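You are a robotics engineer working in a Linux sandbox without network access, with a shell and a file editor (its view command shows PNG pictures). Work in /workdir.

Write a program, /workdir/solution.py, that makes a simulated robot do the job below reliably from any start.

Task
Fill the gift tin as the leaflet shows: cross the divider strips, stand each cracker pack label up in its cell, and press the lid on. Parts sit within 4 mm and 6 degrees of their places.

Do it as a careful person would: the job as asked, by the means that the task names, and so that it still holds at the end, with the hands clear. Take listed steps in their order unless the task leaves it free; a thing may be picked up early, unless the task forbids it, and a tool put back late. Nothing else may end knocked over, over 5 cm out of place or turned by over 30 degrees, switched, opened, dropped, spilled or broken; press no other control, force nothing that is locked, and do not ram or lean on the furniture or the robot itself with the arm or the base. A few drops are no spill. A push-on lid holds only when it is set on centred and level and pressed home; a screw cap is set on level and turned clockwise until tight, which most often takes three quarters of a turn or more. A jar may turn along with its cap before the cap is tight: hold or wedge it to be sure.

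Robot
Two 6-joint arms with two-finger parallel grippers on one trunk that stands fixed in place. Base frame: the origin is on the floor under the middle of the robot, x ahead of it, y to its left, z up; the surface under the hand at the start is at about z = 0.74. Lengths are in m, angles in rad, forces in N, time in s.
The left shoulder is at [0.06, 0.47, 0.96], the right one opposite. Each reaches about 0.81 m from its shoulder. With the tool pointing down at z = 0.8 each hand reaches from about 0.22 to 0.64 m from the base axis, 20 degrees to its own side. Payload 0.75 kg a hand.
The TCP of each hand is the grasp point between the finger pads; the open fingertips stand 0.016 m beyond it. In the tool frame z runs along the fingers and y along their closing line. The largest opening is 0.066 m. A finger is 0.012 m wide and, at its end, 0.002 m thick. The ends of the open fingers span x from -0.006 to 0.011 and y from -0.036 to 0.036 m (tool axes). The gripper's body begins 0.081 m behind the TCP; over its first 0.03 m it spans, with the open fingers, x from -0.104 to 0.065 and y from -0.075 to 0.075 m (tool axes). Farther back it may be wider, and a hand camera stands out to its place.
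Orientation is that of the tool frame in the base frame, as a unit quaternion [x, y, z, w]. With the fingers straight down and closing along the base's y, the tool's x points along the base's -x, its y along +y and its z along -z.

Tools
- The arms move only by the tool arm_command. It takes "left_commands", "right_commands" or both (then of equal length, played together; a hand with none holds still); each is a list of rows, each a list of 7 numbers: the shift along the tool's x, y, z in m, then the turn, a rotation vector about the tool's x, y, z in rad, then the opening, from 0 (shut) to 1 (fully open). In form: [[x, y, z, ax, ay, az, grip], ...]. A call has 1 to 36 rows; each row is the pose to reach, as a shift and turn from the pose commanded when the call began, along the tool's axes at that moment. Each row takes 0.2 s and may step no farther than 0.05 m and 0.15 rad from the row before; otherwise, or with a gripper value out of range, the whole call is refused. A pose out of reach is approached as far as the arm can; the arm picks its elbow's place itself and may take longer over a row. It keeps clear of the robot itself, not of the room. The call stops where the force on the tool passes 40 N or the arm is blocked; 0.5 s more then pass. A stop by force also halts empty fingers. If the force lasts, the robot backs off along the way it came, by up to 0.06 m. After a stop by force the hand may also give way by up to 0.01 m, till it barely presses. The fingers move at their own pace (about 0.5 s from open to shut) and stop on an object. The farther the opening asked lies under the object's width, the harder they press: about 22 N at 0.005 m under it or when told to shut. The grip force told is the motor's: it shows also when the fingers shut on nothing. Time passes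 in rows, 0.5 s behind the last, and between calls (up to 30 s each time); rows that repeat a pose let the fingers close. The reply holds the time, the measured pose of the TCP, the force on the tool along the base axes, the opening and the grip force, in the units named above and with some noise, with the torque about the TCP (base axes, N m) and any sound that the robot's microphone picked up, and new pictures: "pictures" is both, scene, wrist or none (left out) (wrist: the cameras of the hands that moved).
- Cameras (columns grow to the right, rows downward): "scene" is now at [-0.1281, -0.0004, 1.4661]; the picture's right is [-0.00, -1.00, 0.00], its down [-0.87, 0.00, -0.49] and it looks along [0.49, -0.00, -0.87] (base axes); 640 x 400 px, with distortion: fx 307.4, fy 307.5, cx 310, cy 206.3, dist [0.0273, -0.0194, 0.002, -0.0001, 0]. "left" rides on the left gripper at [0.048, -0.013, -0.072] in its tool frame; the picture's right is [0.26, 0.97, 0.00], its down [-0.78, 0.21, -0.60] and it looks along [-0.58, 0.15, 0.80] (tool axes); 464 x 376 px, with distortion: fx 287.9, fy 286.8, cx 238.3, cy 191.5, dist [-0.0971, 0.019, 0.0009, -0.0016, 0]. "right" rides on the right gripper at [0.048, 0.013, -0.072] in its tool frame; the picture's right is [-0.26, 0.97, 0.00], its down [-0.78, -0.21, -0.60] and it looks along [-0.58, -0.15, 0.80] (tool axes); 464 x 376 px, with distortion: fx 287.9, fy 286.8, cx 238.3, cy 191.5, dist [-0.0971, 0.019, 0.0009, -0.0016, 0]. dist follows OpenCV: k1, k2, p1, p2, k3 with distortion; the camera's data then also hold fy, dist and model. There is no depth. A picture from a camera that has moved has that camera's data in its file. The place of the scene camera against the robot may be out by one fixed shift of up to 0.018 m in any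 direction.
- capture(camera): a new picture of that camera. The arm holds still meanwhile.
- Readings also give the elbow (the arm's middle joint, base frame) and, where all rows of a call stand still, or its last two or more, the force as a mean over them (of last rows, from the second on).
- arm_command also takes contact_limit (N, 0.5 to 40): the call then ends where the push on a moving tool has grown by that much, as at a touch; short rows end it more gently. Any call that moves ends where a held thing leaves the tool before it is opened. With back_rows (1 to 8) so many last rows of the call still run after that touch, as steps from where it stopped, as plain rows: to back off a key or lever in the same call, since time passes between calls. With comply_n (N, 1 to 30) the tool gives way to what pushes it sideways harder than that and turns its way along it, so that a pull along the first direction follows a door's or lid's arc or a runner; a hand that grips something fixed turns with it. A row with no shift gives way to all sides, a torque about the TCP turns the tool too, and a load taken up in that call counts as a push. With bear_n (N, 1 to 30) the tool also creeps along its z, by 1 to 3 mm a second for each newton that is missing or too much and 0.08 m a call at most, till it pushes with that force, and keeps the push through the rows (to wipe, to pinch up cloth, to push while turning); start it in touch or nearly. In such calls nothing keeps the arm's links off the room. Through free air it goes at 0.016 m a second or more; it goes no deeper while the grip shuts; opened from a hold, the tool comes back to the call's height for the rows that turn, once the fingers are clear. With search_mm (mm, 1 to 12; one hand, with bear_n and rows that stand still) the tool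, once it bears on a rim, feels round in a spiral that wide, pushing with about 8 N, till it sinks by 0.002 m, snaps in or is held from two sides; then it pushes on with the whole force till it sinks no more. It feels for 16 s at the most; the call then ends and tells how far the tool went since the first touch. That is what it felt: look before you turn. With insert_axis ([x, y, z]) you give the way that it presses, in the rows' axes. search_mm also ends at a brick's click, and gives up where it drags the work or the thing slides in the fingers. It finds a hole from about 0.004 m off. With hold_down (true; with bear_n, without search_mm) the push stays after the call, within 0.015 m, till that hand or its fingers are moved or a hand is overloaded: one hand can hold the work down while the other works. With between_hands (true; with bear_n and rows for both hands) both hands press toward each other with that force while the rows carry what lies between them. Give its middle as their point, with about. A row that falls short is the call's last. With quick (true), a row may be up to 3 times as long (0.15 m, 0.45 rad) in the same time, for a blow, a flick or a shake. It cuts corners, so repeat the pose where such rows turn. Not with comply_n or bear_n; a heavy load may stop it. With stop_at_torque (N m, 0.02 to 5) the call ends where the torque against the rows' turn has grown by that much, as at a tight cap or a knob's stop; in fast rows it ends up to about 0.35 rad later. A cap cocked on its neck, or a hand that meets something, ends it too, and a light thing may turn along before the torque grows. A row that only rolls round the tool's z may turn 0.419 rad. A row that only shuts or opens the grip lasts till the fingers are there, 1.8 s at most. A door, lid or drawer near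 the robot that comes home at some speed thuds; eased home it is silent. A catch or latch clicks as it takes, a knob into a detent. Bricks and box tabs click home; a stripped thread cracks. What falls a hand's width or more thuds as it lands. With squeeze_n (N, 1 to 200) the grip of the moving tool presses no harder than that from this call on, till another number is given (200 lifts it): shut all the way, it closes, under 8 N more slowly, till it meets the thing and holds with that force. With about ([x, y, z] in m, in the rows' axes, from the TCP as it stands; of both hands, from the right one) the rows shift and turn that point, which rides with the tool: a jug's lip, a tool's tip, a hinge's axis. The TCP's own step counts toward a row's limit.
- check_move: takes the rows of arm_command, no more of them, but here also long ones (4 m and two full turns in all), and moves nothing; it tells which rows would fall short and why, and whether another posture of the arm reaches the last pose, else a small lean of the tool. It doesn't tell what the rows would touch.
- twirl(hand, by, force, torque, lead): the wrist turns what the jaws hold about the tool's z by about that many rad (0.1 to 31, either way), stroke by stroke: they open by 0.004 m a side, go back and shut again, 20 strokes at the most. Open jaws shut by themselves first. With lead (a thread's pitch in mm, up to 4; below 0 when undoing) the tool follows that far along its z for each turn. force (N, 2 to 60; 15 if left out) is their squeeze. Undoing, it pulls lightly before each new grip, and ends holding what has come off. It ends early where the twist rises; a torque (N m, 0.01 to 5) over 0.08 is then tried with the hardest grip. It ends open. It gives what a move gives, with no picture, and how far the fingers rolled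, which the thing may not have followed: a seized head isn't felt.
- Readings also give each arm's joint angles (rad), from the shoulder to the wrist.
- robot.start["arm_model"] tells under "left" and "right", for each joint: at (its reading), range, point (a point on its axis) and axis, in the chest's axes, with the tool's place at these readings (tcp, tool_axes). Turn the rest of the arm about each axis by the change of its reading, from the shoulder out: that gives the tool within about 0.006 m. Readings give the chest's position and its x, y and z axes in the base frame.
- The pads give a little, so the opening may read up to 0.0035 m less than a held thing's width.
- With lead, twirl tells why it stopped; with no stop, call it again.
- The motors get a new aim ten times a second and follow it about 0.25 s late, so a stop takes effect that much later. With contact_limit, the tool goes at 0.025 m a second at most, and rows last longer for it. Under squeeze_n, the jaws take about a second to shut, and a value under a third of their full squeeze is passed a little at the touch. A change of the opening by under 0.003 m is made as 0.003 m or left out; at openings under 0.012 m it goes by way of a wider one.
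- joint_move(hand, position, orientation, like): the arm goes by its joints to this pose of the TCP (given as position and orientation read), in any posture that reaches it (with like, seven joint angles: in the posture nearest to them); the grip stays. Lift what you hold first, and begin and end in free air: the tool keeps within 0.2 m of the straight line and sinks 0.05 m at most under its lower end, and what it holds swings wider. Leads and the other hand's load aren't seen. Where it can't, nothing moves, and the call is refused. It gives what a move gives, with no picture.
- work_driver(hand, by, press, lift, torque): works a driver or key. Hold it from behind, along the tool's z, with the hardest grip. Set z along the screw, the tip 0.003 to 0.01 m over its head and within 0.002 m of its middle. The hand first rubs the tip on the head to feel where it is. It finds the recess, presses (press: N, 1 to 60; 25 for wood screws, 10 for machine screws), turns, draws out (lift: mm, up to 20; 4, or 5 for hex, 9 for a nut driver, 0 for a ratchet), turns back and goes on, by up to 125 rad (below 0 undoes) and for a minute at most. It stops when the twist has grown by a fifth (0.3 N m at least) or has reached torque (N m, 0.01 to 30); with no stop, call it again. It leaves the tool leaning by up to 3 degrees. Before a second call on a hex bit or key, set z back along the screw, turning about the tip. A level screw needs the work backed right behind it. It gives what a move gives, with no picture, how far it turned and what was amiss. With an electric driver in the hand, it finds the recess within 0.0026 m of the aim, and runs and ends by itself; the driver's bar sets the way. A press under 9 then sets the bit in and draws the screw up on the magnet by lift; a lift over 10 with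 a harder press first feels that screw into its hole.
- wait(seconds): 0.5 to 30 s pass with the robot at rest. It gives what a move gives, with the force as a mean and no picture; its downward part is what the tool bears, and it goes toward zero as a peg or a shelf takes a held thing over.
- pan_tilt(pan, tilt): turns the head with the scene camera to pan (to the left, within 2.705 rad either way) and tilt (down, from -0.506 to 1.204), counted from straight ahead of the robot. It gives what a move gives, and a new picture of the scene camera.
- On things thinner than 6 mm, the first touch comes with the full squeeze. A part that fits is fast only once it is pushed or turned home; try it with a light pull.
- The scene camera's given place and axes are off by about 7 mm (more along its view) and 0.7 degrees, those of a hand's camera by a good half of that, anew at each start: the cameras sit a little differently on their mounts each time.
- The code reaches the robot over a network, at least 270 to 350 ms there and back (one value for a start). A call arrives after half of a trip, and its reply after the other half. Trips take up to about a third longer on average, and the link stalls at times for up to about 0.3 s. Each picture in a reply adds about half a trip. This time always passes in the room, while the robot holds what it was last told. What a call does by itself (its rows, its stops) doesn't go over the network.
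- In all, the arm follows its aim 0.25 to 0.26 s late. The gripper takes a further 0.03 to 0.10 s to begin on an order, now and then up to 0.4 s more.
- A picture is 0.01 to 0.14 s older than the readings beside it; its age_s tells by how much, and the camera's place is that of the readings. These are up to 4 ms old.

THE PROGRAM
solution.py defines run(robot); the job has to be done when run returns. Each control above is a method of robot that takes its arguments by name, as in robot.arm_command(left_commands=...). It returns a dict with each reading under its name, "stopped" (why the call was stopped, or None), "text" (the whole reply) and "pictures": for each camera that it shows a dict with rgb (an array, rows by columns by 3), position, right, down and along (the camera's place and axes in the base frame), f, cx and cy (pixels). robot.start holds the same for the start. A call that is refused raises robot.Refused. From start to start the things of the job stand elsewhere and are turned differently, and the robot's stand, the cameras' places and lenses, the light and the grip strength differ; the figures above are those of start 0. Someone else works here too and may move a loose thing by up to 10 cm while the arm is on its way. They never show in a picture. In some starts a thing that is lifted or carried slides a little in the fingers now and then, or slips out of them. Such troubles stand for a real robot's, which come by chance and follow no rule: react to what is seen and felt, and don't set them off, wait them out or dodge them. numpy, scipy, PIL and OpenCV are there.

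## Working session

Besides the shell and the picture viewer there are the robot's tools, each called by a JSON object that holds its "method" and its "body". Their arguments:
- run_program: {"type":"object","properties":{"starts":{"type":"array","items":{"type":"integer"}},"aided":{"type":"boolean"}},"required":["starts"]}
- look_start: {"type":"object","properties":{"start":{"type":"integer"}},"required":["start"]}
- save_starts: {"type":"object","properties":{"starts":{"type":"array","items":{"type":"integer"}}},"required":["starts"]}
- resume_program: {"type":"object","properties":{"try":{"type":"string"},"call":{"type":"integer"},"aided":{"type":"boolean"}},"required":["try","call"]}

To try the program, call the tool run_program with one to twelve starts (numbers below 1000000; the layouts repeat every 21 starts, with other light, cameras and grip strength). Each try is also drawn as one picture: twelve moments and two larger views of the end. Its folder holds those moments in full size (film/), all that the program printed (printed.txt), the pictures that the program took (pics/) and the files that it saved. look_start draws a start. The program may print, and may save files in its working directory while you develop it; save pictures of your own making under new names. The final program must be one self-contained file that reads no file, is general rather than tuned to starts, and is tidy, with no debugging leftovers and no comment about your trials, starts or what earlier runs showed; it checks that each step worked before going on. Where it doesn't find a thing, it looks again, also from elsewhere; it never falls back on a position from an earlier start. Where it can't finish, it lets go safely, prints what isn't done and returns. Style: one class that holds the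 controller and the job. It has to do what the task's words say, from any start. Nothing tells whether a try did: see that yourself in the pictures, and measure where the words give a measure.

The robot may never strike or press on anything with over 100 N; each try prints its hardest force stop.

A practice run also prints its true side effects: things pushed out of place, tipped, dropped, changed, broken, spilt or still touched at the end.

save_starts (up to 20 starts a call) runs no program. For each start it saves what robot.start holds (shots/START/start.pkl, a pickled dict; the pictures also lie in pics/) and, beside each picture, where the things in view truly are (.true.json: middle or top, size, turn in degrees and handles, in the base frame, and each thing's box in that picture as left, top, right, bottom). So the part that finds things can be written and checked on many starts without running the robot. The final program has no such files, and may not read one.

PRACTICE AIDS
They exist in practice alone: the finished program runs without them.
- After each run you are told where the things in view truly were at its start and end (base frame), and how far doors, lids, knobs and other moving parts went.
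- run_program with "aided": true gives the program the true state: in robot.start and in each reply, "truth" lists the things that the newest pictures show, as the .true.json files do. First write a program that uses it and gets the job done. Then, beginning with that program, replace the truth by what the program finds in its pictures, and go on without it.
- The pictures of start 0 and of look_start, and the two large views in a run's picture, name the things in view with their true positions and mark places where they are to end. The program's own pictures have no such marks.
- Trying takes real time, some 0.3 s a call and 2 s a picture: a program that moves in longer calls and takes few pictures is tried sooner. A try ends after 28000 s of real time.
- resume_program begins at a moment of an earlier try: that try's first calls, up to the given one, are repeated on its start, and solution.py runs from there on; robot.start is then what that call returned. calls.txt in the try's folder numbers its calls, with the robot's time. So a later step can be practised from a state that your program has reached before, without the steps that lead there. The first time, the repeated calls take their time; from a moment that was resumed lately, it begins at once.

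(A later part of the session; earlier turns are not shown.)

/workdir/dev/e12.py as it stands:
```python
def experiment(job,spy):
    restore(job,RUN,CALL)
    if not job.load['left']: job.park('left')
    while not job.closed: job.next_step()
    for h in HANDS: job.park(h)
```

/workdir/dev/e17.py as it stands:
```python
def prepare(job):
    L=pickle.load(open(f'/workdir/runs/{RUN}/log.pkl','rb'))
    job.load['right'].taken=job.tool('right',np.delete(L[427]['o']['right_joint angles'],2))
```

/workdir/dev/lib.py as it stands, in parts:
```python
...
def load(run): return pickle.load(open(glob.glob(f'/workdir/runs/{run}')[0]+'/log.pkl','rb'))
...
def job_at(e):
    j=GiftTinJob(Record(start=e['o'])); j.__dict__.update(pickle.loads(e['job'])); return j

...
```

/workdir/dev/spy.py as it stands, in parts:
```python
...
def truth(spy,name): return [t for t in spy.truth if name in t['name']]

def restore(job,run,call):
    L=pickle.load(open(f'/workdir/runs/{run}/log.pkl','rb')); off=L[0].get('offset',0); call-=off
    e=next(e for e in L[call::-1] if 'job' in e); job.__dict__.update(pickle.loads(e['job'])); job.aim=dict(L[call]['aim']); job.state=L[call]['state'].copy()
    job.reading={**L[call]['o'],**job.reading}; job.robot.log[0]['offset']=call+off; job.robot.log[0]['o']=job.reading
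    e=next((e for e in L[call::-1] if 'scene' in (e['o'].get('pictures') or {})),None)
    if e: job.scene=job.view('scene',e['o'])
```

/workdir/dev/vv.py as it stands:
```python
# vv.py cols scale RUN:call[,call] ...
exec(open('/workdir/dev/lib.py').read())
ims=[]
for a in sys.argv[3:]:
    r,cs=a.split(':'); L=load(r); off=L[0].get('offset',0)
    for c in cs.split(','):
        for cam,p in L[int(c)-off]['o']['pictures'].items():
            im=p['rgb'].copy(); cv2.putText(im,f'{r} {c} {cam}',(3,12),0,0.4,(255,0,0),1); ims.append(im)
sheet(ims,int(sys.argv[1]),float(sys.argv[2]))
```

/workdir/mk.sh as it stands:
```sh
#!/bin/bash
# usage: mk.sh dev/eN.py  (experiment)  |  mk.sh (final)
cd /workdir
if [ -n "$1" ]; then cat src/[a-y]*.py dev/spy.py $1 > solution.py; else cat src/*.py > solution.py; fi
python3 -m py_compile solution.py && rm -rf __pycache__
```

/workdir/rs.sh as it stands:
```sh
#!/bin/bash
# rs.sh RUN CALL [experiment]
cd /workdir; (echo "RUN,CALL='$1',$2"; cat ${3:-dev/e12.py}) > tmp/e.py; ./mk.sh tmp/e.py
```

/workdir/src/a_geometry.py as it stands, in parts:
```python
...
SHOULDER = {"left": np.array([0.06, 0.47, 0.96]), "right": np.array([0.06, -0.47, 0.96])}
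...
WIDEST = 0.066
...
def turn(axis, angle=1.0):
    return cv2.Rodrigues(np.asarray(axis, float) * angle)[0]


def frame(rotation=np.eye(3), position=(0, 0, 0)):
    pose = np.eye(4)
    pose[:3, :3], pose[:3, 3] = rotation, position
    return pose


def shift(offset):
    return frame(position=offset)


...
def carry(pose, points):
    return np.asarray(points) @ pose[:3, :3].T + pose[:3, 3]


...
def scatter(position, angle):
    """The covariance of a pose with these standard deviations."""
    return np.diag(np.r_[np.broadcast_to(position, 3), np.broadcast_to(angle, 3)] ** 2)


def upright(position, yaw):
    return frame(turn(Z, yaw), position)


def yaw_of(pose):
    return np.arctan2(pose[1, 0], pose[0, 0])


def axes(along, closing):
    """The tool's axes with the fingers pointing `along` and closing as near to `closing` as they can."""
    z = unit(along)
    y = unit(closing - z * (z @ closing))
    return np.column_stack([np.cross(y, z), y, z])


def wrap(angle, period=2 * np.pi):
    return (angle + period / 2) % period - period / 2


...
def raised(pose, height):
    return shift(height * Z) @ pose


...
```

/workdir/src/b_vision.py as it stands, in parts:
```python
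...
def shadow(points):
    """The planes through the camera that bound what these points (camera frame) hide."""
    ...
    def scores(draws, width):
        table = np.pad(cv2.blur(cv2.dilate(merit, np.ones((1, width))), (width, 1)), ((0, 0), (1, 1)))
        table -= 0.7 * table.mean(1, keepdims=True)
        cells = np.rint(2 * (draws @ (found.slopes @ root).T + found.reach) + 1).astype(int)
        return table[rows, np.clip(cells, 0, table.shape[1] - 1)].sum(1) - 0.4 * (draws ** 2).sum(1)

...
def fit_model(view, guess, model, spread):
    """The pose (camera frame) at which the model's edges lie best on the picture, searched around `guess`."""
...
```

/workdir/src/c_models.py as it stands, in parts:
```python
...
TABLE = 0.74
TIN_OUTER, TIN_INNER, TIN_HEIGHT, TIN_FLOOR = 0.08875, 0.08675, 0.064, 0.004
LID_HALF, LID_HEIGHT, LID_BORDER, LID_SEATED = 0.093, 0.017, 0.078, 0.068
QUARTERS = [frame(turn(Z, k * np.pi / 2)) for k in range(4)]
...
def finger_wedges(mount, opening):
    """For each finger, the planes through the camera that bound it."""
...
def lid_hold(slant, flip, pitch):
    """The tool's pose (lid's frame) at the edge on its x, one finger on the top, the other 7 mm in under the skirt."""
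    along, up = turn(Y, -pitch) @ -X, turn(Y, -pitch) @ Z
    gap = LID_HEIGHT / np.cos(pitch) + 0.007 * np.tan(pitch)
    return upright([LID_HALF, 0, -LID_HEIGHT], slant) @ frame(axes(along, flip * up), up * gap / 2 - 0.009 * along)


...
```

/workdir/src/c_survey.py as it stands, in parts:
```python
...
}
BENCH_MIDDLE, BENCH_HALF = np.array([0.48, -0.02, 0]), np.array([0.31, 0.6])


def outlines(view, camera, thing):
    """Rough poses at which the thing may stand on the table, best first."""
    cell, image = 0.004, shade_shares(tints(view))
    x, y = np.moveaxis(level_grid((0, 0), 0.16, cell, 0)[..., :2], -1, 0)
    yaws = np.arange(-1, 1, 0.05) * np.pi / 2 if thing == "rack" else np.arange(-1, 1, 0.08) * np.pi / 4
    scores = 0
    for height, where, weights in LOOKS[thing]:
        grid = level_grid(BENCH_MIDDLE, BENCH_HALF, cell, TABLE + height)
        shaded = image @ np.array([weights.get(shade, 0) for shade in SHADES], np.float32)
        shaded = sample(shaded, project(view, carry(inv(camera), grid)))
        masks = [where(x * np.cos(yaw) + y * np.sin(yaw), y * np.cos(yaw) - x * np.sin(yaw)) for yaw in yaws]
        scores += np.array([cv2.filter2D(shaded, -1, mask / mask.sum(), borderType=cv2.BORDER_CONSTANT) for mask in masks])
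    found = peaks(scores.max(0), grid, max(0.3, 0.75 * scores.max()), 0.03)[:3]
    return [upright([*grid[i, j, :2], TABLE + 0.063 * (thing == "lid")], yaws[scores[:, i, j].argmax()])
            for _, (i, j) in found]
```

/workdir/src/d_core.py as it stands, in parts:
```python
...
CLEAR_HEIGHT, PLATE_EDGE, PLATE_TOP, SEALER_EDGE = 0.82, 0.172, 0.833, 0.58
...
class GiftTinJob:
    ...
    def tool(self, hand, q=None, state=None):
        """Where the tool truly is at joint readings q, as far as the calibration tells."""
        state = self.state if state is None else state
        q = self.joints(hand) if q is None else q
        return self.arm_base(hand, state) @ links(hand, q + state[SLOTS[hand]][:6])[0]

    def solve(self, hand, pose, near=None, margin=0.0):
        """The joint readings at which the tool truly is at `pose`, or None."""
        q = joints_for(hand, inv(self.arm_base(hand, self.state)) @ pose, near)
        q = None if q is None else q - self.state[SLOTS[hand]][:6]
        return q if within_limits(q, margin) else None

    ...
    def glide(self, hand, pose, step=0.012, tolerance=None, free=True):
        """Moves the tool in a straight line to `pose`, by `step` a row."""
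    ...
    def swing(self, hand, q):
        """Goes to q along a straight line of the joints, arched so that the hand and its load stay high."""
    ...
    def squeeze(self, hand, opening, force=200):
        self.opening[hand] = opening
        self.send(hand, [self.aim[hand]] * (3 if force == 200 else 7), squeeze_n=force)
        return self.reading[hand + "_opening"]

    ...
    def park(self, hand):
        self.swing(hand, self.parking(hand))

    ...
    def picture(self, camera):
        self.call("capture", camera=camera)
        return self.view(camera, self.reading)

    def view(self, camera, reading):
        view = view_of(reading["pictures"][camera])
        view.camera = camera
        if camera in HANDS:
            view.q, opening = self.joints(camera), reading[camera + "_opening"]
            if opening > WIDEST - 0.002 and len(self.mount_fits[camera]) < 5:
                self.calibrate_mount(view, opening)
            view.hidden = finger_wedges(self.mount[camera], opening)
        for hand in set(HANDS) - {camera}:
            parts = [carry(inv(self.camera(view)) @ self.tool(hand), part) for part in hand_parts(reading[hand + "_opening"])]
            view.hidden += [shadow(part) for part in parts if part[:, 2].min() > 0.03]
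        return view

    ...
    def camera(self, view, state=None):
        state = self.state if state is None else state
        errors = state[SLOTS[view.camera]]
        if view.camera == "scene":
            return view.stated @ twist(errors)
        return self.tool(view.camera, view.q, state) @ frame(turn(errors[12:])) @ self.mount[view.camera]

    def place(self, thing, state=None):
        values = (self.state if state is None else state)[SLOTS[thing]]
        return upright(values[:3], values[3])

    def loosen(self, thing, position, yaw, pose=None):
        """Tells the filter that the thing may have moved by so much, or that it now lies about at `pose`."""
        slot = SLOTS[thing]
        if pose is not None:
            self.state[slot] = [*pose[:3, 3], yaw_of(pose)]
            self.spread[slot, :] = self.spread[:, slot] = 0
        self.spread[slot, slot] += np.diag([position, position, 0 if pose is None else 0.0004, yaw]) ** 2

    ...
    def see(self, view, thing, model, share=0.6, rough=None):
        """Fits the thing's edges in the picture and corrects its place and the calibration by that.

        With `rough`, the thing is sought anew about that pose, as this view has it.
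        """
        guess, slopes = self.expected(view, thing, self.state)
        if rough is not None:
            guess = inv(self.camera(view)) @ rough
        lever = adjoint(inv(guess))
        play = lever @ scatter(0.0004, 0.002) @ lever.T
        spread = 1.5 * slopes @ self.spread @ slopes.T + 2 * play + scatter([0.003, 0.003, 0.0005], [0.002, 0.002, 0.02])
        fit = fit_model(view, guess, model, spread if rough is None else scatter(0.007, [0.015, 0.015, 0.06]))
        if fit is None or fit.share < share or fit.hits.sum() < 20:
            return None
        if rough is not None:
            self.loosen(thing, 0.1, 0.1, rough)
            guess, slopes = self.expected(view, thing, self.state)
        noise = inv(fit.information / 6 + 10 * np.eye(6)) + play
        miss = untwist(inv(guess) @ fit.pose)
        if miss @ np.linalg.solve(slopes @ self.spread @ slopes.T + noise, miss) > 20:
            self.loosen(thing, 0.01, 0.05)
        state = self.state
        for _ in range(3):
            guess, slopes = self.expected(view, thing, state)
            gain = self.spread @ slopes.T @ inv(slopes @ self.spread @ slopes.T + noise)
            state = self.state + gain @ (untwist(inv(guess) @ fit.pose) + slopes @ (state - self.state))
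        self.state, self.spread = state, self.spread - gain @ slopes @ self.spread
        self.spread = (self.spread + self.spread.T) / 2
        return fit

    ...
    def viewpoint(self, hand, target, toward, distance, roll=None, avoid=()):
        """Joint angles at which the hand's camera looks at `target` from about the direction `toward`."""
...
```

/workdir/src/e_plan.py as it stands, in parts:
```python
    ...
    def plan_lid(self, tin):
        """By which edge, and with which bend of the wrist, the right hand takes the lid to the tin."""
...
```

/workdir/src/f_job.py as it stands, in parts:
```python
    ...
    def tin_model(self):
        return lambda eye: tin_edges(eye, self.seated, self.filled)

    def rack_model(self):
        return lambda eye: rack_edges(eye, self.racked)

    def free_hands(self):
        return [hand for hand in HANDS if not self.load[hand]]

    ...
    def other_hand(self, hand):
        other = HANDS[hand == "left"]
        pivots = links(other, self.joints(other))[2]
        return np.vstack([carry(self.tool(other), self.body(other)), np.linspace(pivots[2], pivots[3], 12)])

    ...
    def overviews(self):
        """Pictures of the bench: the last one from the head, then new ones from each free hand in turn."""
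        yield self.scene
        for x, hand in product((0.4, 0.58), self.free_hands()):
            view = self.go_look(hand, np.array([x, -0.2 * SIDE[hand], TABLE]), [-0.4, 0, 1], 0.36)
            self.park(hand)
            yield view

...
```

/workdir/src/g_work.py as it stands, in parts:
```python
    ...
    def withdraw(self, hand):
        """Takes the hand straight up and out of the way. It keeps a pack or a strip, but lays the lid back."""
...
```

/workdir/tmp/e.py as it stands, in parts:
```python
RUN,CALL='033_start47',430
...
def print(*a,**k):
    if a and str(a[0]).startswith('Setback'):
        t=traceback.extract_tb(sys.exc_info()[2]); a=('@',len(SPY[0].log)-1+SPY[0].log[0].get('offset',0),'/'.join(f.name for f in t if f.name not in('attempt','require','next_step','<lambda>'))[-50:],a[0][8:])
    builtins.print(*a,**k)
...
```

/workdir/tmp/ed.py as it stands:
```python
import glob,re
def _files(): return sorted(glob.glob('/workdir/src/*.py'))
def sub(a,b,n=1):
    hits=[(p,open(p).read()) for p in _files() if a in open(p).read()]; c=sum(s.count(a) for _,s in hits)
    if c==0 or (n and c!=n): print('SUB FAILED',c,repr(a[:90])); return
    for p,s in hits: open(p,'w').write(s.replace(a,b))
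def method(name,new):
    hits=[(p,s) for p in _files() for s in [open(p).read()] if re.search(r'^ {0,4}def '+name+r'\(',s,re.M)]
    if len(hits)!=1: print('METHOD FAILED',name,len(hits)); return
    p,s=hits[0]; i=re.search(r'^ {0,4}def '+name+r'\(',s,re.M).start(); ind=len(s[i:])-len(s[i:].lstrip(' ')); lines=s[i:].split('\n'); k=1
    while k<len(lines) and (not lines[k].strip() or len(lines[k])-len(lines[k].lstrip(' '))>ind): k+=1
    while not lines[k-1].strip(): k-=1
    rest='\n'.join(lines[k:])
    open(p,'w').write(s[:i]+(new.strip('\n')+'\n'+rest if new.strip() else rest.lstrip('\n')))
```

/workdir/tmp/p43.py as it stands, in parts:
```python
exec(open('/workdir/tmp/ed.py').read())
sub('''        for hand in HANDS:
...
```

View /workdir/tmp/a.png

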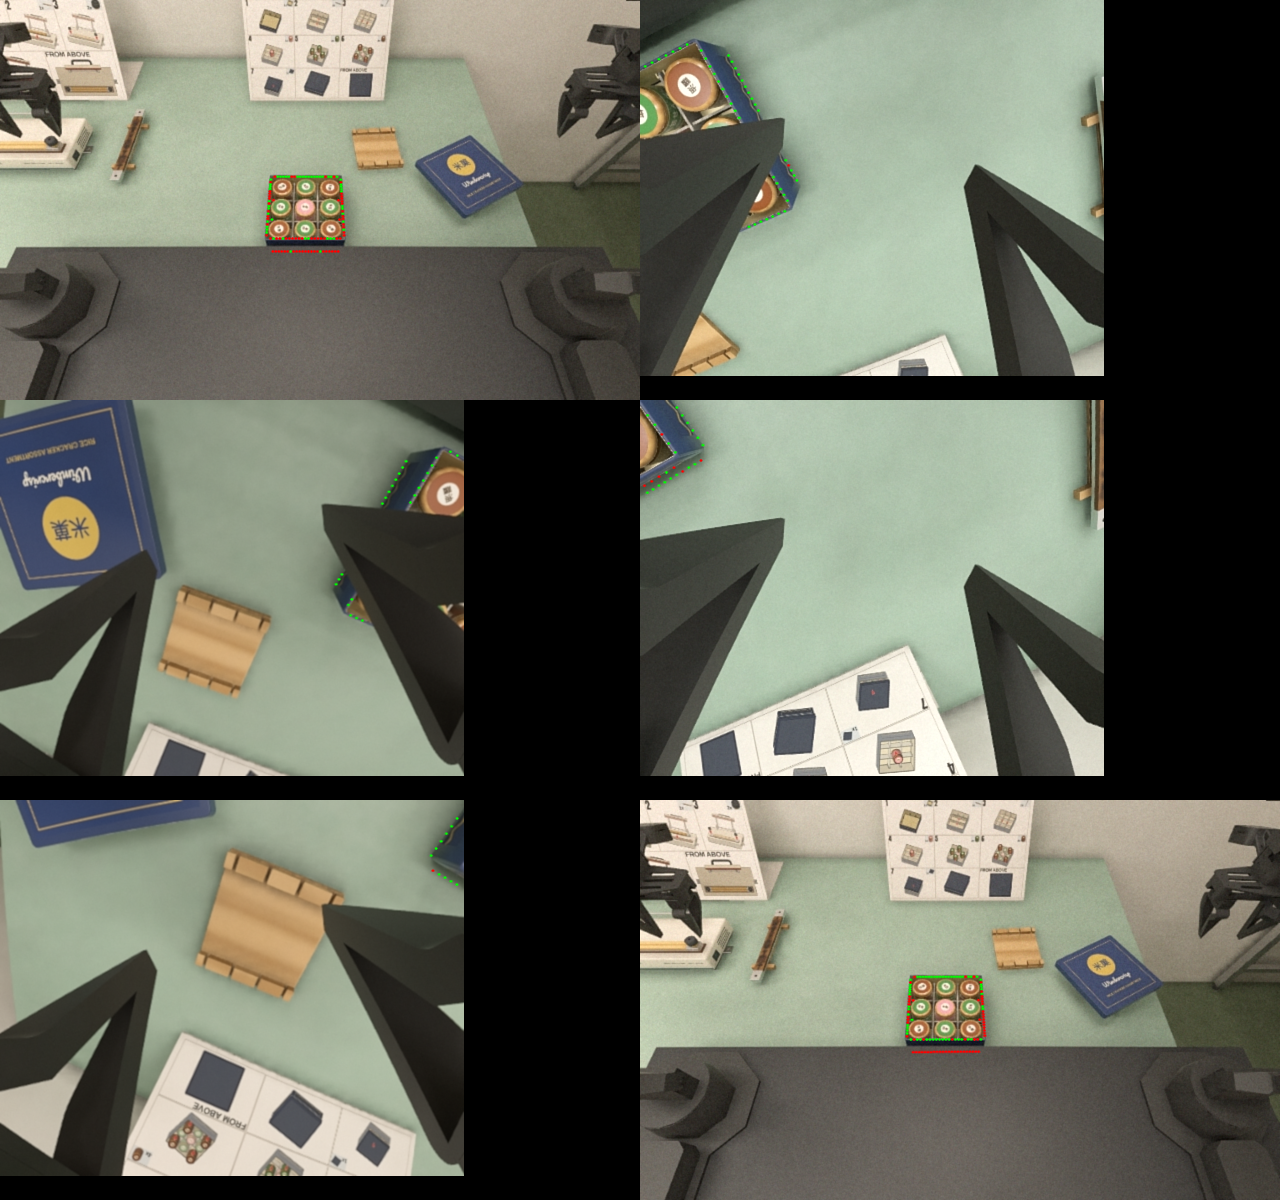

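```bash
cd /workdir; cat > tmp/p44.py <<'EOF'
exec(open('/workdir/tmp/ed.py').read())
sub('''            view.hidden = finger_wedges(self.mount[camera], opening)
''','''            view.hidden = finger_wedges(self.mount[camera], opening)
        else:
            view.hidden = [shadow(carry(inv(self.camera(view)), list(product((0, PLATE_EDGE), (-0.6, 0.6), [PLATE_TOP]))))]
''')
method('spot','''
    def close_views(self, target, distance, sides=((-0.3, 0),)):
        """Pictures of `target` from these sides, each by the nearest free hand that gets there."""
        for x, y in sides:
            for hand in sorted(self.free_hands(), key=lambda hand: norm(target - SHOULDER[hand])):
                q = self.viewpoint(hand, target, [x, y, 1], distance, None, self.other_hand(hand))
                if q is not None:
                    self.swing(hand, q)
                    view = self.picture(hand)
                    self.park(hand)
                    yield view
                    break

    def spot(self, thing, model):
        """Finds the thing wherever it stands on the table; what only looks like it from afar is looked at closely."""
        for overview in self.overviews():
            roughs = outlines(overview, self.camera(overview), thing)
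            if any(self.see(overview, thing, model, 0.55, rough) for rough in roughs):
                return
            for rough in roughs[:2]:
                self.loosen(thing, 0.012, 0.1, rough)
                if any(self.see(view, thing, model) for view in self.close_views(rough[:3, 3], 0.28)):
                    return
        raise RuntimeError(f"the {thing} can't be seen")
''')
EOF
python3 tmp/p44.py; cat > tmp/t8.py <<'EOF'
exec(open('/workdir/dev/lib.py').read())
for d in sorted(glob.glob('runs/03[1-6]*')):
    L=pickle.load(open(d+'/log.pkl','rb')); out=[]
    for i,e in enumerate(L):
        if 'scene' in (e['o'].get('pictures') or {}) and e['tag'].endswith('look_over') and len(out)<3:
            j=job_at(e); j.reading=e['o']; v=j.view('scene',e['o'])
            s=[]
            for thing,m in (('tin',j.tin_model()),('lid',lid_edges),('rack',j.rack_model())):
                if thing=='rack' and not j.racked: continue
                R=outlines(v,j.camera(v),thing)
                f=[fit_model(v,inv(j.camera(v))@r,m,scatter(0.007,[.015,.015,.06])) for r in R]
                s.append(thing[0]+'/'.join(f'{x.share:.2f}' if x else '-' for x in f))
            out.append(f'{len(j.filled)}:'+' '.join(s))
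    print(d[5:],' | '.join(out))
EOF
OMP_NUM_THREADS=1 python3 tmp/t8.py
```

```text
031_start10 0:t0.94/0.89/0.93 l0.82 r0.94/0.97/0.65 | 8:t0.70/0.71/0.20 l0.83/0.74 | 8:t0.75/0.76/0.75 l0.82
031_start11 0:t0.99/0.96/0.98 l0.78 r0.99/0.99/0.65 | 0:t0.93/0.92/0.93 l0.79 r1.00/1.00/0.76 | 8:t0.70/0.72/0.51 l0.79
031_start12 0:t0.80/0.80/0.79 l0.77 r0.95/0.79/0.78
031_start14 0:t0.80/0.82/0.76 l0.79 r0.97/0.66/0.97 | 1:t0.92/0.91/0.92 l0.79
031_start15 0:t0.89/0.83/0.89 l0.92 r0.98/0.99/0.16 | 0:t0.87/0.87/0.90 l0.91 r0.98/0.74/0.99 | 0:t0.90/0.88/0.90 l0.91 r0.98/0.99/0.75
031_start16 0:t0.74/0.75/0.75 l0.69/0.65 r0.96/1.00/0.78 | 9:t0.28/0.15/0.18 l0.90
031_start8 0:t0.96/0.96/0.96 l0.92 r0.98/0.97/0.84 | 0:t0.98/0.98 l0.92 | 0:t0.98/0.98 l0.92
031_start9 0:t0.85/0.86/0.66 l0.78/0.78 r0.96/0.88/0.97 | 9:t0.23/0.23/0.22 l0.86 | 9:t0.22/0.21/0.22 l0.85
032_start9 9:t0.23/0.23/0.23 l0.84
033_start10 0:t0.93/0.93/0.93 l0.84 r0.96/0.68/0.97 | 3:t0.79/0.74/0.19 l0.82/0.71 | 8:t0.81/0.20/0.76 l0.83
033_start17 0:t0.89/0.89/0.88 l0.89 r0.84/0.72/0.83 | 4:t0.87/0.87/0.87 l0.89
033_start18 0:t0.80/0.75/0.50 l0.84 r0.92/0.75/0.85 | 8:t0.71/0.71/0.70 l0.84 | 8:t0.74/0.74/0.38 l0.83
033_start19 0:t0.89/0.90/0.89 l0.84/0.84 r0.94/0.60/0.95 | 6:t0.75/0.74/0.72 l0.84/0.84
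033_start20 0:t0.92/0.92 l0.85/0.85 r0.98/0.88/0.84 | 9:t0.20/0.18/0.17 l0.89
033_start25 0:t0.93/0.91/0.52 l0.90 r1.00/1.00/0.72 | 6:t0.87/0.89/0.88 l0.90
033_start27 0:t0.73/0.73/0.48 l0.79 r0.92/0.97/0.73
033_start34 0:t0.81/0.46/0.82 l0.82 r0.98/0.90/0.89 | 9:t0.39/0.36/0.18 l0.87 | 9:t0.40/0.17/0.34 l0.87/0.70
033_start36 0:t0.84/0.79/0.83 l0.77 r0.97/0.76/0.99 | 8:t0.77/0.79/0.42 l0.78 | 8:t0.81/0.82/0.78 l0.78
033_start47 0:t0.94/0.95/0.94 l1.00/0.61 r0.98/0.99/0.75 | 9:t0.53/0.51/0.44 l | 9:t0.49/0.48/0.47 l
034_start34 
035_start34 
036_start47 9:t0.56/0.22/0.23 l0.98 | 9:t0.57/0.25/0.24 l1.00 | 9:t0.55/0.24/0.23 l0.99
```

```bash
cd /workdir; cat > tmp/p45.py <<'EOF'
exec(open('/workdir/tmp/ed.py').read())
sub('''            roughs = outlines(overview, self.camera(overview), thing)
            if any(''','''            roughs = outlines(overview, self.camera(overview), thing, model, last_yaw)
            if any(''')
sub('''        for overview in self.overviews():
            roughs''','''        last_yaw = yaw_of(self.place(thing))
        for overview in self.overviews():
            roughs''')
sub('''def outlines(view, camera, thing):
    """Rough poses at which the thing may stand on the table, best first."""
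''','''def outlines(view, camera, thing, model, last_yaw):
    """Rough poses at which the thing may stand on the table, best first, each turned as little from `last_yaw` as can be."""
    def misfit(pose):
        fit = fit_model(view, inv(camera) @ pose, model, ROUGHLY)
        return -fit.merit if fit else np.inf

''')
sub('''    yaws = np.arange(-1, 1, 0.05) * np.pi / 2 if thing == "rack" else np.arange(-1, 1, 0.08) * np.pi / 4
''','''    period = np.pi if thing == "rack" else np.pi / 2
    yaws = np.arange(-period / 2, period / 2, 0.07)
''')
sub('''    return [upright([*grid[i, j, :2], TABLE + 0.063 * (thing == "lid")], yaws[scores[:, i, j].argmax()])
            for _, (i, j) in found]''','''    yaws = last_yaw + wrap(yaws - last_yaw, period)
    return sorted((upright([*grid[i, j, :2], TABLE + LID_ON_BLOCK * (thing == "lid")], yaws[scores[:, i, j].argmax()])
                   for _, (i, j) in found), key=misfit)''')
sub('''LID_HALF, LID_HEIGHT, LID_BORDER, LID_SEATED = 0.093, 0.017, 0.078, 0.068''','''LID_HALF, LID_HEIGHT, LID_BORDER, LID_SEATED, LID_ON_BLOCK = 0.093, 0.017, 0.078, 0.068, 0.063''')
sub('''BENCH_MIDDLE, BENCH_HALF =''','''ROUGHLY = scatter(0.007, [0.015, 0.015, 0.06])
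BENCH_MIDDLE, BENCH_HALF =''')
sub('''spread if rough is None else scatter(0.007, [0.015, 0.015, 0.06]))''','''spread if rough is None else ROUGHLY)''')
EOF
python3 tmp/p45.py; sed -i 's/R=outlines(v,j.camera(v),thing)/R=outlines(v,j.camera(v),thing,m,0)/' tmp/t8.py; OMP_NUM_THREADS=1 python3 tmp/t8.py | cut -c1-100; cat dev/e15.py dev/e17.py > tmp/x.py; ./rs.sh 033_start47 430 tmp/x.py
```

```text
031_start10 0:t0.92/0.93/0.90 l0.82 r0.95/0.97/0.68 | 8:t0.71/0.43/0.26 l0.83 | 8:t0.75/0.77/0.20 l0
031_start11 0:t0.99/0.98/0.97 l0.78/0.79 r1.00/0.99/0.66 | 0:t0.93/0.93/0.93 l0.79 r1.00/1.00/0.76 |
031_start12 0:t0.80/0.79/0.80 l0.77 r0.95/0.79/0.78
031_start14 0:t0.80/0.82/0.76 l0.79 r0.97/0.97/0.66 | 1:t0.92/0.92/0.92 l0.79
031_start15 0:t0.89/0.89/0.87 l0.92 r0.98/0.99/0.70 | 0:t0.91/0.90/0.87 l0.91 r0.98/0.99/0.75 | 0:t0
031_start16 0:t0.76/0.75/0.74 l0.69/0.65 r1.00/0.96/0.79 | 9:t0.21/0.18/0.15 l0.90
031_start8 0:t0.96/0.96/0.96 l0.92 r0.98/0.97/0.84 | 0:t0.98/0.98/0.98 l0.92 | 0:t0.98/0.98/0.51 l0.
031_start9 0:t0.86/0.83/0.79 l0.78/0.78 r0.96/0.97/0.87 | 9:t0.23/0.23/0.23 l0.86 | 9:t0.21/0.22/0.2
032_start9 9:t0.23/0.23/0.22 l0.84
033_start10 0:t0.92/0.93/0.92 l0.84 r0.96/0.97/0.69 | 3:t0.79/0.80/0.19 l0.82/0.71 | 8:t0.81/0.81/0.
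033_start17 0:t0.89/0.92/0.88 l0.89 r0.84/0.83/0.72 | 4:t0.87/0.87/0.19 l0.89
033_start18 0:t0.80/0.75 l0.84 r0.91/0.85/0.76 | 8:t0.72/0.72/0.71 l0.84 | 8:t0.75/0.75/0.73 l0.83
033_start19 0:t0.87/0.90/0.89 l0.84 r0.94/0.95/0.60 | 6:t0.76/0.75/0.73 l0.84/0.84
033_start20 0:t0.92/0.92/0.49 l0.85/0.85 r0.98/0.88/0.82 | 9:t0.20/0.18/0.17 l0.89
033_start25 0:t0.92/0.92/0.91 l0.89 r1.00/1.00/0.72 | 6:t0.87/0.89/0.88 l0.90
033_start27 0:t0.78/0.72/0.48 l0.79 r0.97/0.92/0.74
033_start34 0:t0.81/0.82/0.45 l0.82 r0.98/0.94/0.84 | 9:t0.33/0.41/0.38 l0.87 | 9:t0.38/0.44/0.39 l0
033_start36 0:t0.85/0.85/0.83 l0.77 r0.98/0.95/0.77 | 8:t0.78/0.80/0.78 l0.78 | 8:t0.81/0.78/0.43 l0
033_start47 0:t0.94/0.95/0.94 l1.00/0.60 r0.98/0.99/0.75 | 9:t0.52/0.51/0.45 l | 9:t0.49/0.51/0.44 l
034_start34 
035_start34 
036_start47 9:t0.54/0.46/0.24 l0.98 | 9:t0.53/0.25/0.24 l1.00 | 9:t0.57/0.25/0.24 l0.99
```

{"method": "resume_program", "body": {"try": "033_start47", "call": 430, "aided": true}}

```text
start 47: the program ran to its end; ended at 1702 s after 109 calls; force stops 0; side effects: none; picture: runs/037_start47/film.png
truly, at the start (base frame, m): gift tin middle [0.378, -0.005, 0.772], turned -93.0 degrees; divider strip middle [0.52, -0.135, 0.765], turned 4.0 degrees; divider strip middle [0.522, -0.169, 0.765], turned 4.0 degrees; divider strip middle [0.524, -0.203, 0.765], turned 4.0 degrees; divider strip middle [0.526, -0.237, 0.765], turned 4.0 degrees; seaweed cracker pack middle [0.597, -0.071, 0.767], turned -61.0 degrees; soy cracker pack middle [0.527, 0.188, 0.767], turned 48.0 degrees; soy cracker pack middle [0.34, 0.201, 0.767], turned 139.0 degrees; soy cracker pack middle [0.433, 0.182, 0.767], turned 23.0 degrees; seaweed cracker pack middle [0.386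, 0.294, 0.767], turned -110.0 degrees; shrimp cracker pack middle [0.52, 0.103, 0.767], turned 107.0 degrees; seaweed cracker pack middle [0.712, 0.239, 0.767], turned 156.0 degrees; seaweed cracker pack middle [0.648, 0.132, 0.767], turned -179.0 degrees; soy cracker pack middle [0.631, 0.282, 0.767], turned 13.0 degrees; tin lid middle [0.392, -0.387, 0.794], turned -61.0 degrees; strip rack middle [0.523, -0.186, 0.749], turned -86.0 degrees
truly, at the end (base frame, m): gift tin middle [0.296, 0.008, 0.772], turned -90.0 degrees; tin lid middle [0.296, 0.008, 0.799], turned -90.0 degrees; lid block middle [0.394, -0.389, 0.77], turned -62.0 degrees; thumb nut middle [0.48, 0.662, 0.817], turned -90.0 degrees; scorched heating bar middle [0.53, 0.505, 0.758], turned 0.0 degrees; bar rest middle [0.53, 0.505, 0.746], turned 0.0 degrees; new heating bar middle [0.48, 0.78, 0.801], turned -90.0 degrees
@ 462 take_lid  the lid sags in the fingers.
The tin is filled and closed.
packs 9 worst [ 2.6 -1.   0. ]
calls 110 pics 23
```

```bash
cd /workdir; cat > tmp/t9.py <<'EOF'
exec(open('/workdir/dev/lib.py').read())
for run in sys.argv[1:]:
  L=load(run)
  for i,e in enumerate(L):
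    if 'take_lid/grasp' in e['tag']:
        j=job_at(e); j.reading=L[i-1]['o']; T=j.tool('right'); lid=j.place('lid')
        lid=min((lid@q for q in QUARTERS),key=lambda p:p[:3,0]@T[:3,2]); R=inv(lid)@T
        tips=carry(R,[[x,y,.016] for y in(-.0095,.0095) for x in(-.003,.008)])
        print(run,i,'slant',np.arctan2(-R[1,2],-R[0,2]).round(2),'flip',R[2,1].round(2),'roll',R[2,0].round(3),'in',((LID_HALF-tips[:,0])*1000).round(1),[L[k]['o']['right_opening'] for k in range(i,i+4)])
EOF
python3 tmp/t9.py 037_start47 033_start{47,27,17,19,20,25,34} 030_start{2,3,7} 031_start14
```

```text
037_start47 30 slant -0.3 flip 0.95 roll 0.0 in [ 6.1  9.3 11.5 14.8] [0.0192, 0.0168, 0.0147, 0.0147]
037_start47 62 slant -0.31 flip 0.95 roll 0.001 in [ 5.3  8.6 10.7 14.1] [0.0192, 0.0168, 0.0162, 0.0162]
033_start47 428 slant -0.3 flip 0.95 roll -0.002 in [ 6.1  9.3 11.6 14.8] [0.0195, 0.0159, 0.0132, 0.0132]
033_start27 443 slant -0.31 flip 0.95 roll 0.002 in [ 4.6  7.9 10.  13.3] [0.0191, 0.0168, 0.0162, 0.0162]
033_start17 469 slant -0.01 flip 0.95 roll -0.0 in [ 5.5  5.6 11.2 11.3] [0.0182, 0.0164, 0.0161, 0.0161]
033_start19 428 slant -0.01 flip -0.95 roll 0.006 in [11.7 11.6  6.   5.9] [0.0182, 0.0164, 0.016, 0.016]
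033_start20 460 slant 0.0 flip 0.95 roll 0.001 in [ 6.7  6.7 12.4 12.3] [0.0187, 0.0163, 0.016, 0.016]
033_start25 503 slant 0.0 flip -0.96 roll -0.003 in [12.7 12.7  7.2  7.2] [0.0185, 0.0165, 0.016, 0.016]
033_start34 434 slant 0.0 flip 0.96 roll 0.001 in [ 6.9  6.9 12.4 12.4] [0.019, 0.0167, 0.0163, 0.0163]
030_start2 402 slant 0.6 flip 0.95 roll 0.002 in [ 6.7  0.5 11.4  5.2] [0.0187, 0.0165, 0.0165, 0.0165]
030_start3 437 slant -0.0 flip -0.9 roll 0.001 in [15.3 15.3  7.   7. ] [0.0208, 0.0176, 0.0162, 0.0162]
030_start7 443 slant 0.6 flip 0.96 roll 0.001 in [ 7.4  1.2 12.   5.8] [0.0191, 0.0166, 0.0163, 0.0163]
031_start14 459 slant 0.6 flip 0.96 roll -0.004 in [ 8.   1.8 12.6  6.3] [0.0192, 0.0166, 0.0163, 0.0163]
```

```bash
cd /workdir; cat > dev/e18.py <<'EOF'
SPY=[]
def experiment(job,spy):
    SPY.append(spy); restore(job,RUN,CALL); h='right'
    job.picture(h); job.picture('scene')
    job.withdraw(h)
    for dz in (-0.004,-0.002,0.002,0.004,0.008,0.013):
      for slant in (-0.3,0):
        job.opening[h]=WIDEST
        middle = job.place("lid")[:3, 3]; job.loosen('lid',.01,.05)
        plan=job.plan_lid(job.place('tin'))
        q=min(QUARTERS,key=lambda q:norm(q@lid_hold(-.3,1,.3)-plan.hold))
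        hold=q@lid_hold(slant,1,.3)@shift(dz*Z)
        holding=lambda back=0:job.place('lid')@hold@shift(-back*Z)
        if job.solve(h,holding(0.03),plan.near) is None: continue
        job.swing(h, job.solve(h, raised(holding(0.03), 0.08), plan.near))
        job.see(job.picture(h), "lid", lid_edges, 0.4)
        job.opening[h] = 0.045
        job.glide(h, holding(0.025), 0.008); job.glide(h, holding(), 0.004, 0.001)
        o=[job.squeeze(h,0)]
        for height in (.03,.06,.07):
            job.glide(h, raised(holding(), height), 0.006); o.append(job.reading[h+'_opening'])
        job.picture(h); print(len(spy.log)-1,dz,slant,o,[t['tilt'] for t in truth(spy,'tin lid')])
        job.glide(h,holding(),.004,free=False); job.squeeze(h,.045); job.glide(h,holding(.03)); job.glide(h,raised(holding(.03),.08))
EOF
./rs.sh 037_start47 462 dev/e18.py; tail -5 runs/037_start47/calls.txt; sed -n '460,464p' runs/037_start47/calls.txt
```

```text
535 1692.8 s arm_command
536 1693.9 s joint_move
537 1694.3 s capture
538 1699.7 s arm_command
539 1702.0 s arm_command
460 1437.7 s arm_command
461 1440.9 s arm_command
462 1444.5 s arm_command
463 1446.8 s arm_command
464 1452.1 s arm_command
```

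{"method": "resume_program", "body": {"try": "037_start47", "call": 462, "aided": true}}

```text
start 47: the program ran to its end; ended at 1965 s after 178 calls; force stops 0; side effects: none; picture: runs/038_start47/film.png
truly, at the start (base frame, m): gift tin middle [0.378, -0.005, 0.772], turned -93.0 degrees; divider strip middle [0.52, -0.135, 0.765], turned 4.0 degrees; divider strip middle [0.522, -0.169, 0.765], turned 4.0 degrees; divider strip middle [0.524, -0.203, 0.765], turned 4.0 degrees; divider strip middle [0.526, -0.237, 0.765], turned 4.0 degrees; seaweed cracker pack middle [0.597, -0.071, 0.767], turned -61.0 degrees; soy cracker pack middle [0.527, 0.188, 0.767], turned 48.0 degrees; soy cracker pack middle [0.34, 0.201, 0.767], turned 139.0 degrees; soy cracker pack middle [0.433, 0.182, 0.767], turned 23.0 degrees; seaweed cracker pack middle [0.386, 0.294, 0.767], turned -110.0 degrees; shrimp cracker pack middle [0.52, 0.103, 0.767], turned 107.0 degrees; seaweed cracker pack middle [0.712, 0.239, 0.767], turned 156.0 degrees; seaweed cracker pack middle [0.648, 0.132, 0.767], turned -179.0 degrees; soy cracker pack middle [0.631, 0.282, 0.767], turned 13.0 degrees; tin lid middle [0.392, -0.387, 0.794], turned -61.0 degrees; strip rack middle [0.523, -0.186, 0.749], turned -86.0 degrees
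truly, at the end (base frame, m): gift tin middle [0.296, 0.011, 0.772], turned -90.0 degrees; divider strip middle [0.267, 0.011, 0.761], turned 90.0 degrees; divider strip middle [0.325, 0.011, 0.761], turned 90.0 degrees; divider strip middle [0.295, -0.018, 0.761], turned 0.0 degrees; divider strip middle [0.296, 0.04, 0.761], turned 0.0 degrees; seaweed cracker pack middle [0.354, 0.011, 0.771], turned -134.0 degrees; soy cracker pack middle [0.354, 0.068, 0.771], turned 124.0 degrees; soy cracker pack middle [0.238, -0.047, 0.771], turned 46.0 degrees; soy cracker pack middle [0.237, 0.071, 0.771], turned 15.0 degrees; seaweed cracker pack middle [0.296, -0.048, 0.771], turned 166.0 degrees; shrimp cracker pack middle [0.296, 0.012, 0.771], turned 77.0 degrees; seaweed cracker pack middle [0.296, 0.069, 0.771], turned 70.0 degrees; seaweed cracker pack middle [0.238, 0.011, 0.771], turned 68.0 degrees; soy cracker pack middle [0.352, -0.048, 0.771], turned -14.0 degrees; tin lid middle [0.409, -0.407, 0.794], turned -65.0 degrees; thumb nut middle [0.48, 0.662, 0.817], turned -90.0 degrees
18 -0.004 -0.3 [0.018, 0.0165, 0.0162, 0.0162] [15]
31 -0.004 0 [0.018, 0.0165, 0.0162, 0.0162] [16]
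46 -0.002 -0.3 [0.0189, 0.0165, 0.0162, 0.0162] [16]
61 -0.002 0 [0.0183, 0.0165, 0.0162, 0.0162] [17]
75 0.002 -0.3 [0.0195, 0.0159, 0.0144, 0.0144] [23]
89 0.002 0 [0.0192, 0.0168, 0.0147, 0.0144] [27]
103 0.004 -0.3 [0.0198, 0.0159, 0.0147, 0.0138] [26]
116 0.004 0 [0.0192, 0.0162, 0.0138, 0.0135] [26]
131 0.008 -0.3 [0.0198, 0.0165, 0.0147, 0.0147] [19]
144 0.008 0 [0.0195, 0.0159, 0.0135, 0.0132] [25]
160 0.013 -0.3 [0.0207, 0.0162, 0.0132, 0.0126] [25]
174 0.013 0 [0.0204, 0.0162, 0.0129, 0.0126] [26]
calls 179 pics 26
```

```bash
cd /workdir; python3 dev/vv.py 3 1 038_start47:480,493,523,551,606,636
```

```text
(no output)
```

View /workdir/tmp/a.png

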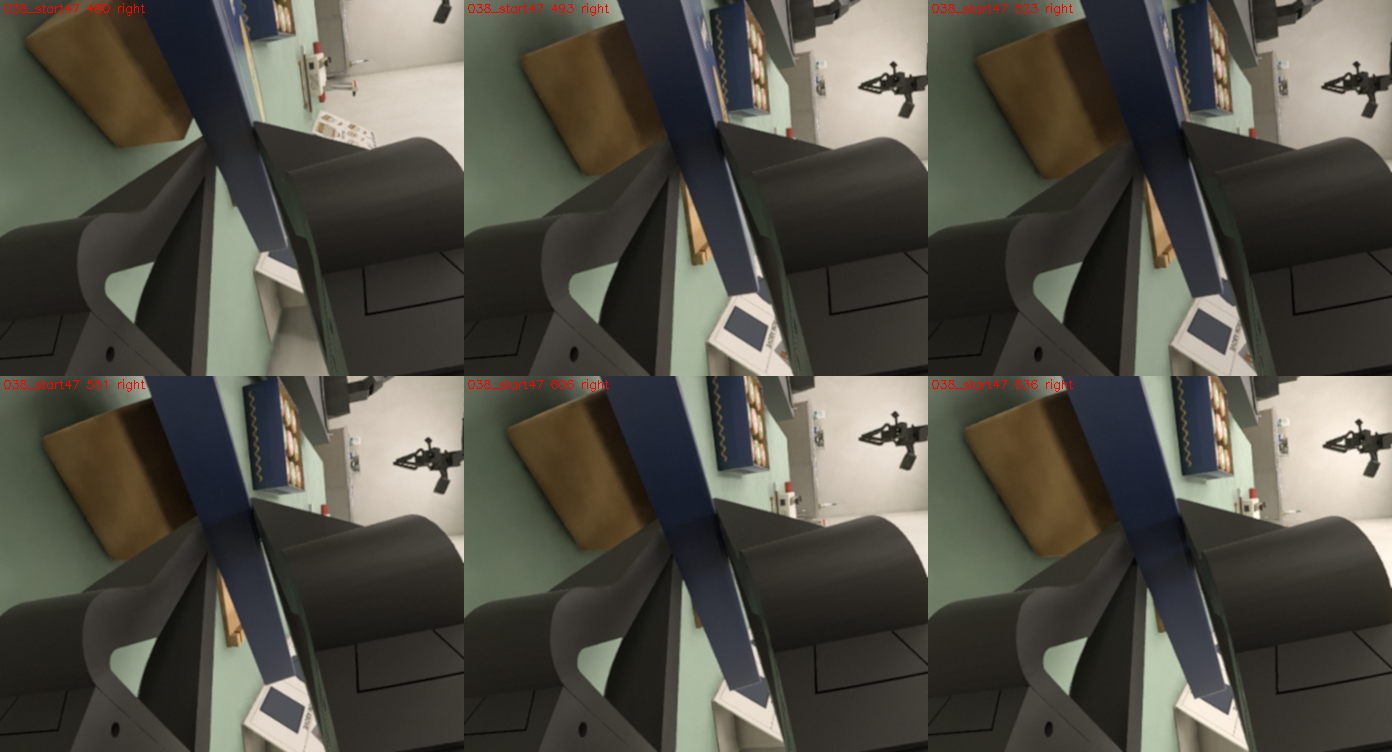

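```bash
cd /workdir; cat > tmp/p46.py <<'EOF'
exec(open('/workdir/tmp/ed.py').read())
method('lid_hold','''
def lid_hold(slant, flip, pitch):
    """The tool's pose (lid's frame) at the edge on its x: one finger on the top, the other's flat tip under the skirt."""
    along, up, inset = turn(Y, -pitch) @ -X, turn(Y, -pitch) @ Z, 0.005 - 0.003 * abs(slant)
    gap = LID_HEIGHT / np.cos(pitch) + inset * np.tan(pitch)
    tips = upright([LID_HALF, 0, -LID_HEIGHT], slant) @ frame(axes(along, flip * up), up * gap / 2 + inset * along)
    return tips @ shift([-0.0025, 0, -0.016])
''')
EOF
python3 tmp/p46.py; sed -i 's/for dz in (.*):/for dz in (0,-0.002,0.002,-0.003,0.003):/; s/for slant in (-0.3,0)/for slant in (-0.6,-0.3,0)/' dev/e18.py; ./rs.sh 037_start47 462 dev/e18.py
```

```text
(no output)
```

{"method": "resume_program", "body": {"try": "037_start47", "call": 462, "aided": true}}

```text
start 47: the program ran to its end; ended at 1967 s after 178 calls; force stops 0; side effects: none; picture: runs/039_start47/film.png
truly, at the start (base frame, m): gift tin middle [0.378, -0.005, 0.772], turned -93.0 degrees; divider strip middle [0.52, -0.135, 0.765], turned 4.0 degrees; divider strip middle [0.522, -0.169, 0.765], turned 4.0 degrees; divider strip middle [0.524, -0.203, 0.765], turned 4.0 degrees; divider strip middle [0.526, -0.237, 0.765], turned 4.0 degrees; seaweed cracker pack middle [0.597, -0.071, 0.767], turned -61.0 degrees; soy cracker pack middle [0.527, 0.188, 0.767], turned 48.0 degrees; soy cracker pack middle [0.34, 0.201, 0.767], turned 139.0 degrees; soy cracker pack middle [0.433, 0.182, 0.767], turned 23.0 degrees; seaweed cracker pack middle [0.386, 0.294, 0.767], turned -110.0 degrees; shrimp cracker pack middle [0.52, 0.103, 0.767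], turned 107.0 degrees; seaweed cracker pack middle [0.712, 0.239, 0.767], turned 156.0 degrees; seaweed cracker pack middle [0.648, 0.132, 0.767], turned -179.0 degrees; soy cracker pack middle [0.631, 0.282, 0.767], turned 13.0 degrees; tin lid middle [0.392, -0.387, 0.794], turned -61.0 degrees; strip rack middle [0.523, -0.186, 0.749], turned -86.0 degrees
truly, at the end (base frame, m): gift tin middle [0.296, 0.011, 0.772], turned -90.0 degrees; divider strip middle [0.267, 0.011, 0.761], turned 90.0 degrees; divider strip middle [0.325, 0.011, 0.761], turned 90.0 degrees; divider strip middle [0.295, -0.018, 0.761], turned 0.0 degrees; divider strip middle [0.296, 0.04, 0.761], turned 0.0 degrees; seaweed cracker pack middle [0.354, 0.011, 0.771], turned -134.0 degrees; soy cracker pack middle [0.354, 0.068, 0.771], turned 124.0 degrees; soy cracker pack middle [0.238, -0.047, 0.771], turned 46.0 degrees; soy cracker pack middle [0.237, 0.071, 0.771], turned 15.0 degrees; seaweed cracker pack middle [0.296, -0.048, 0.771], turned 166.0 degrees; shrimp cracker pack middle [0.296, 0.012, 0.771], turned 77.0 degrees; seaweed cracker pack middle [0.296, 0.069, 0.771], turned 70.0 degrees; seaweed cracker pack middle [0.238, 0.011, 0.771], turned 68.0 degrees; soy cracker pack middle [0.352, -0.048, 0.771], turned -14.0 degrees; tin lid middle [0.378, -0.354, 0.794], turned -58.0 degrees; lid block middle [0.394, -0.389, 0.77], turned -62.0 degrees
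18 0 -0.6 [0.0189, 0.0165, 0.0162, 0.0162] [15]
32 0 -0.3 [0.0183, 0.0165, 0.0162, 0.0162] [16]
46 0 0 [0.018, 0.0165, 0.0162, 0.0162] [16]
59 -0.002 -0.6 [0.0183, 0.0162, 0.0162, 0.0162] [15]
75 -0.002 -0.3 [0.0177, 0.0162, 0.0162, 0.0162] [15]
90 -0.002 0 [0.018, 0.0165, 0.0162, 0.0162] [16]
104 0.002 -0.6 [0.0192, 0.0165, 0.0162, 0.0162] [16]
119 0.002 -0.3 [0.0189, 0.0165, 0.0162, 0.0162] [16]
132 0.002 0 [0.0186, 0.0165, 0.0162, 0.0162] [18]
149 -0.003 -0.6 [0.0177, 0.0162, 0.0162, 0.0162] [15]
164 -0.003 -0.3 [0.0174, 0.0162, 0.0162, 0.0162] [14]
177 -0.003 0 [0.0171, 0.0162, 0.0162, 0.0162] [13]
!! 640 glide stopped in row 21 (right hand): the held thing left the tool; the commanded pose is now the measured one []
Traceback (most recent call last):
RuntimeError: the right arm was stopped

calls 179 pics 26
```

```bash
cd /workdir; sed -i 's/0.005 - 0.003 \* abs(slant)/0.0055 - 0.003 * abs(slant)/' src/c_models.py; ./mk.sh dev/e15.py
```

```text
(no output)
```

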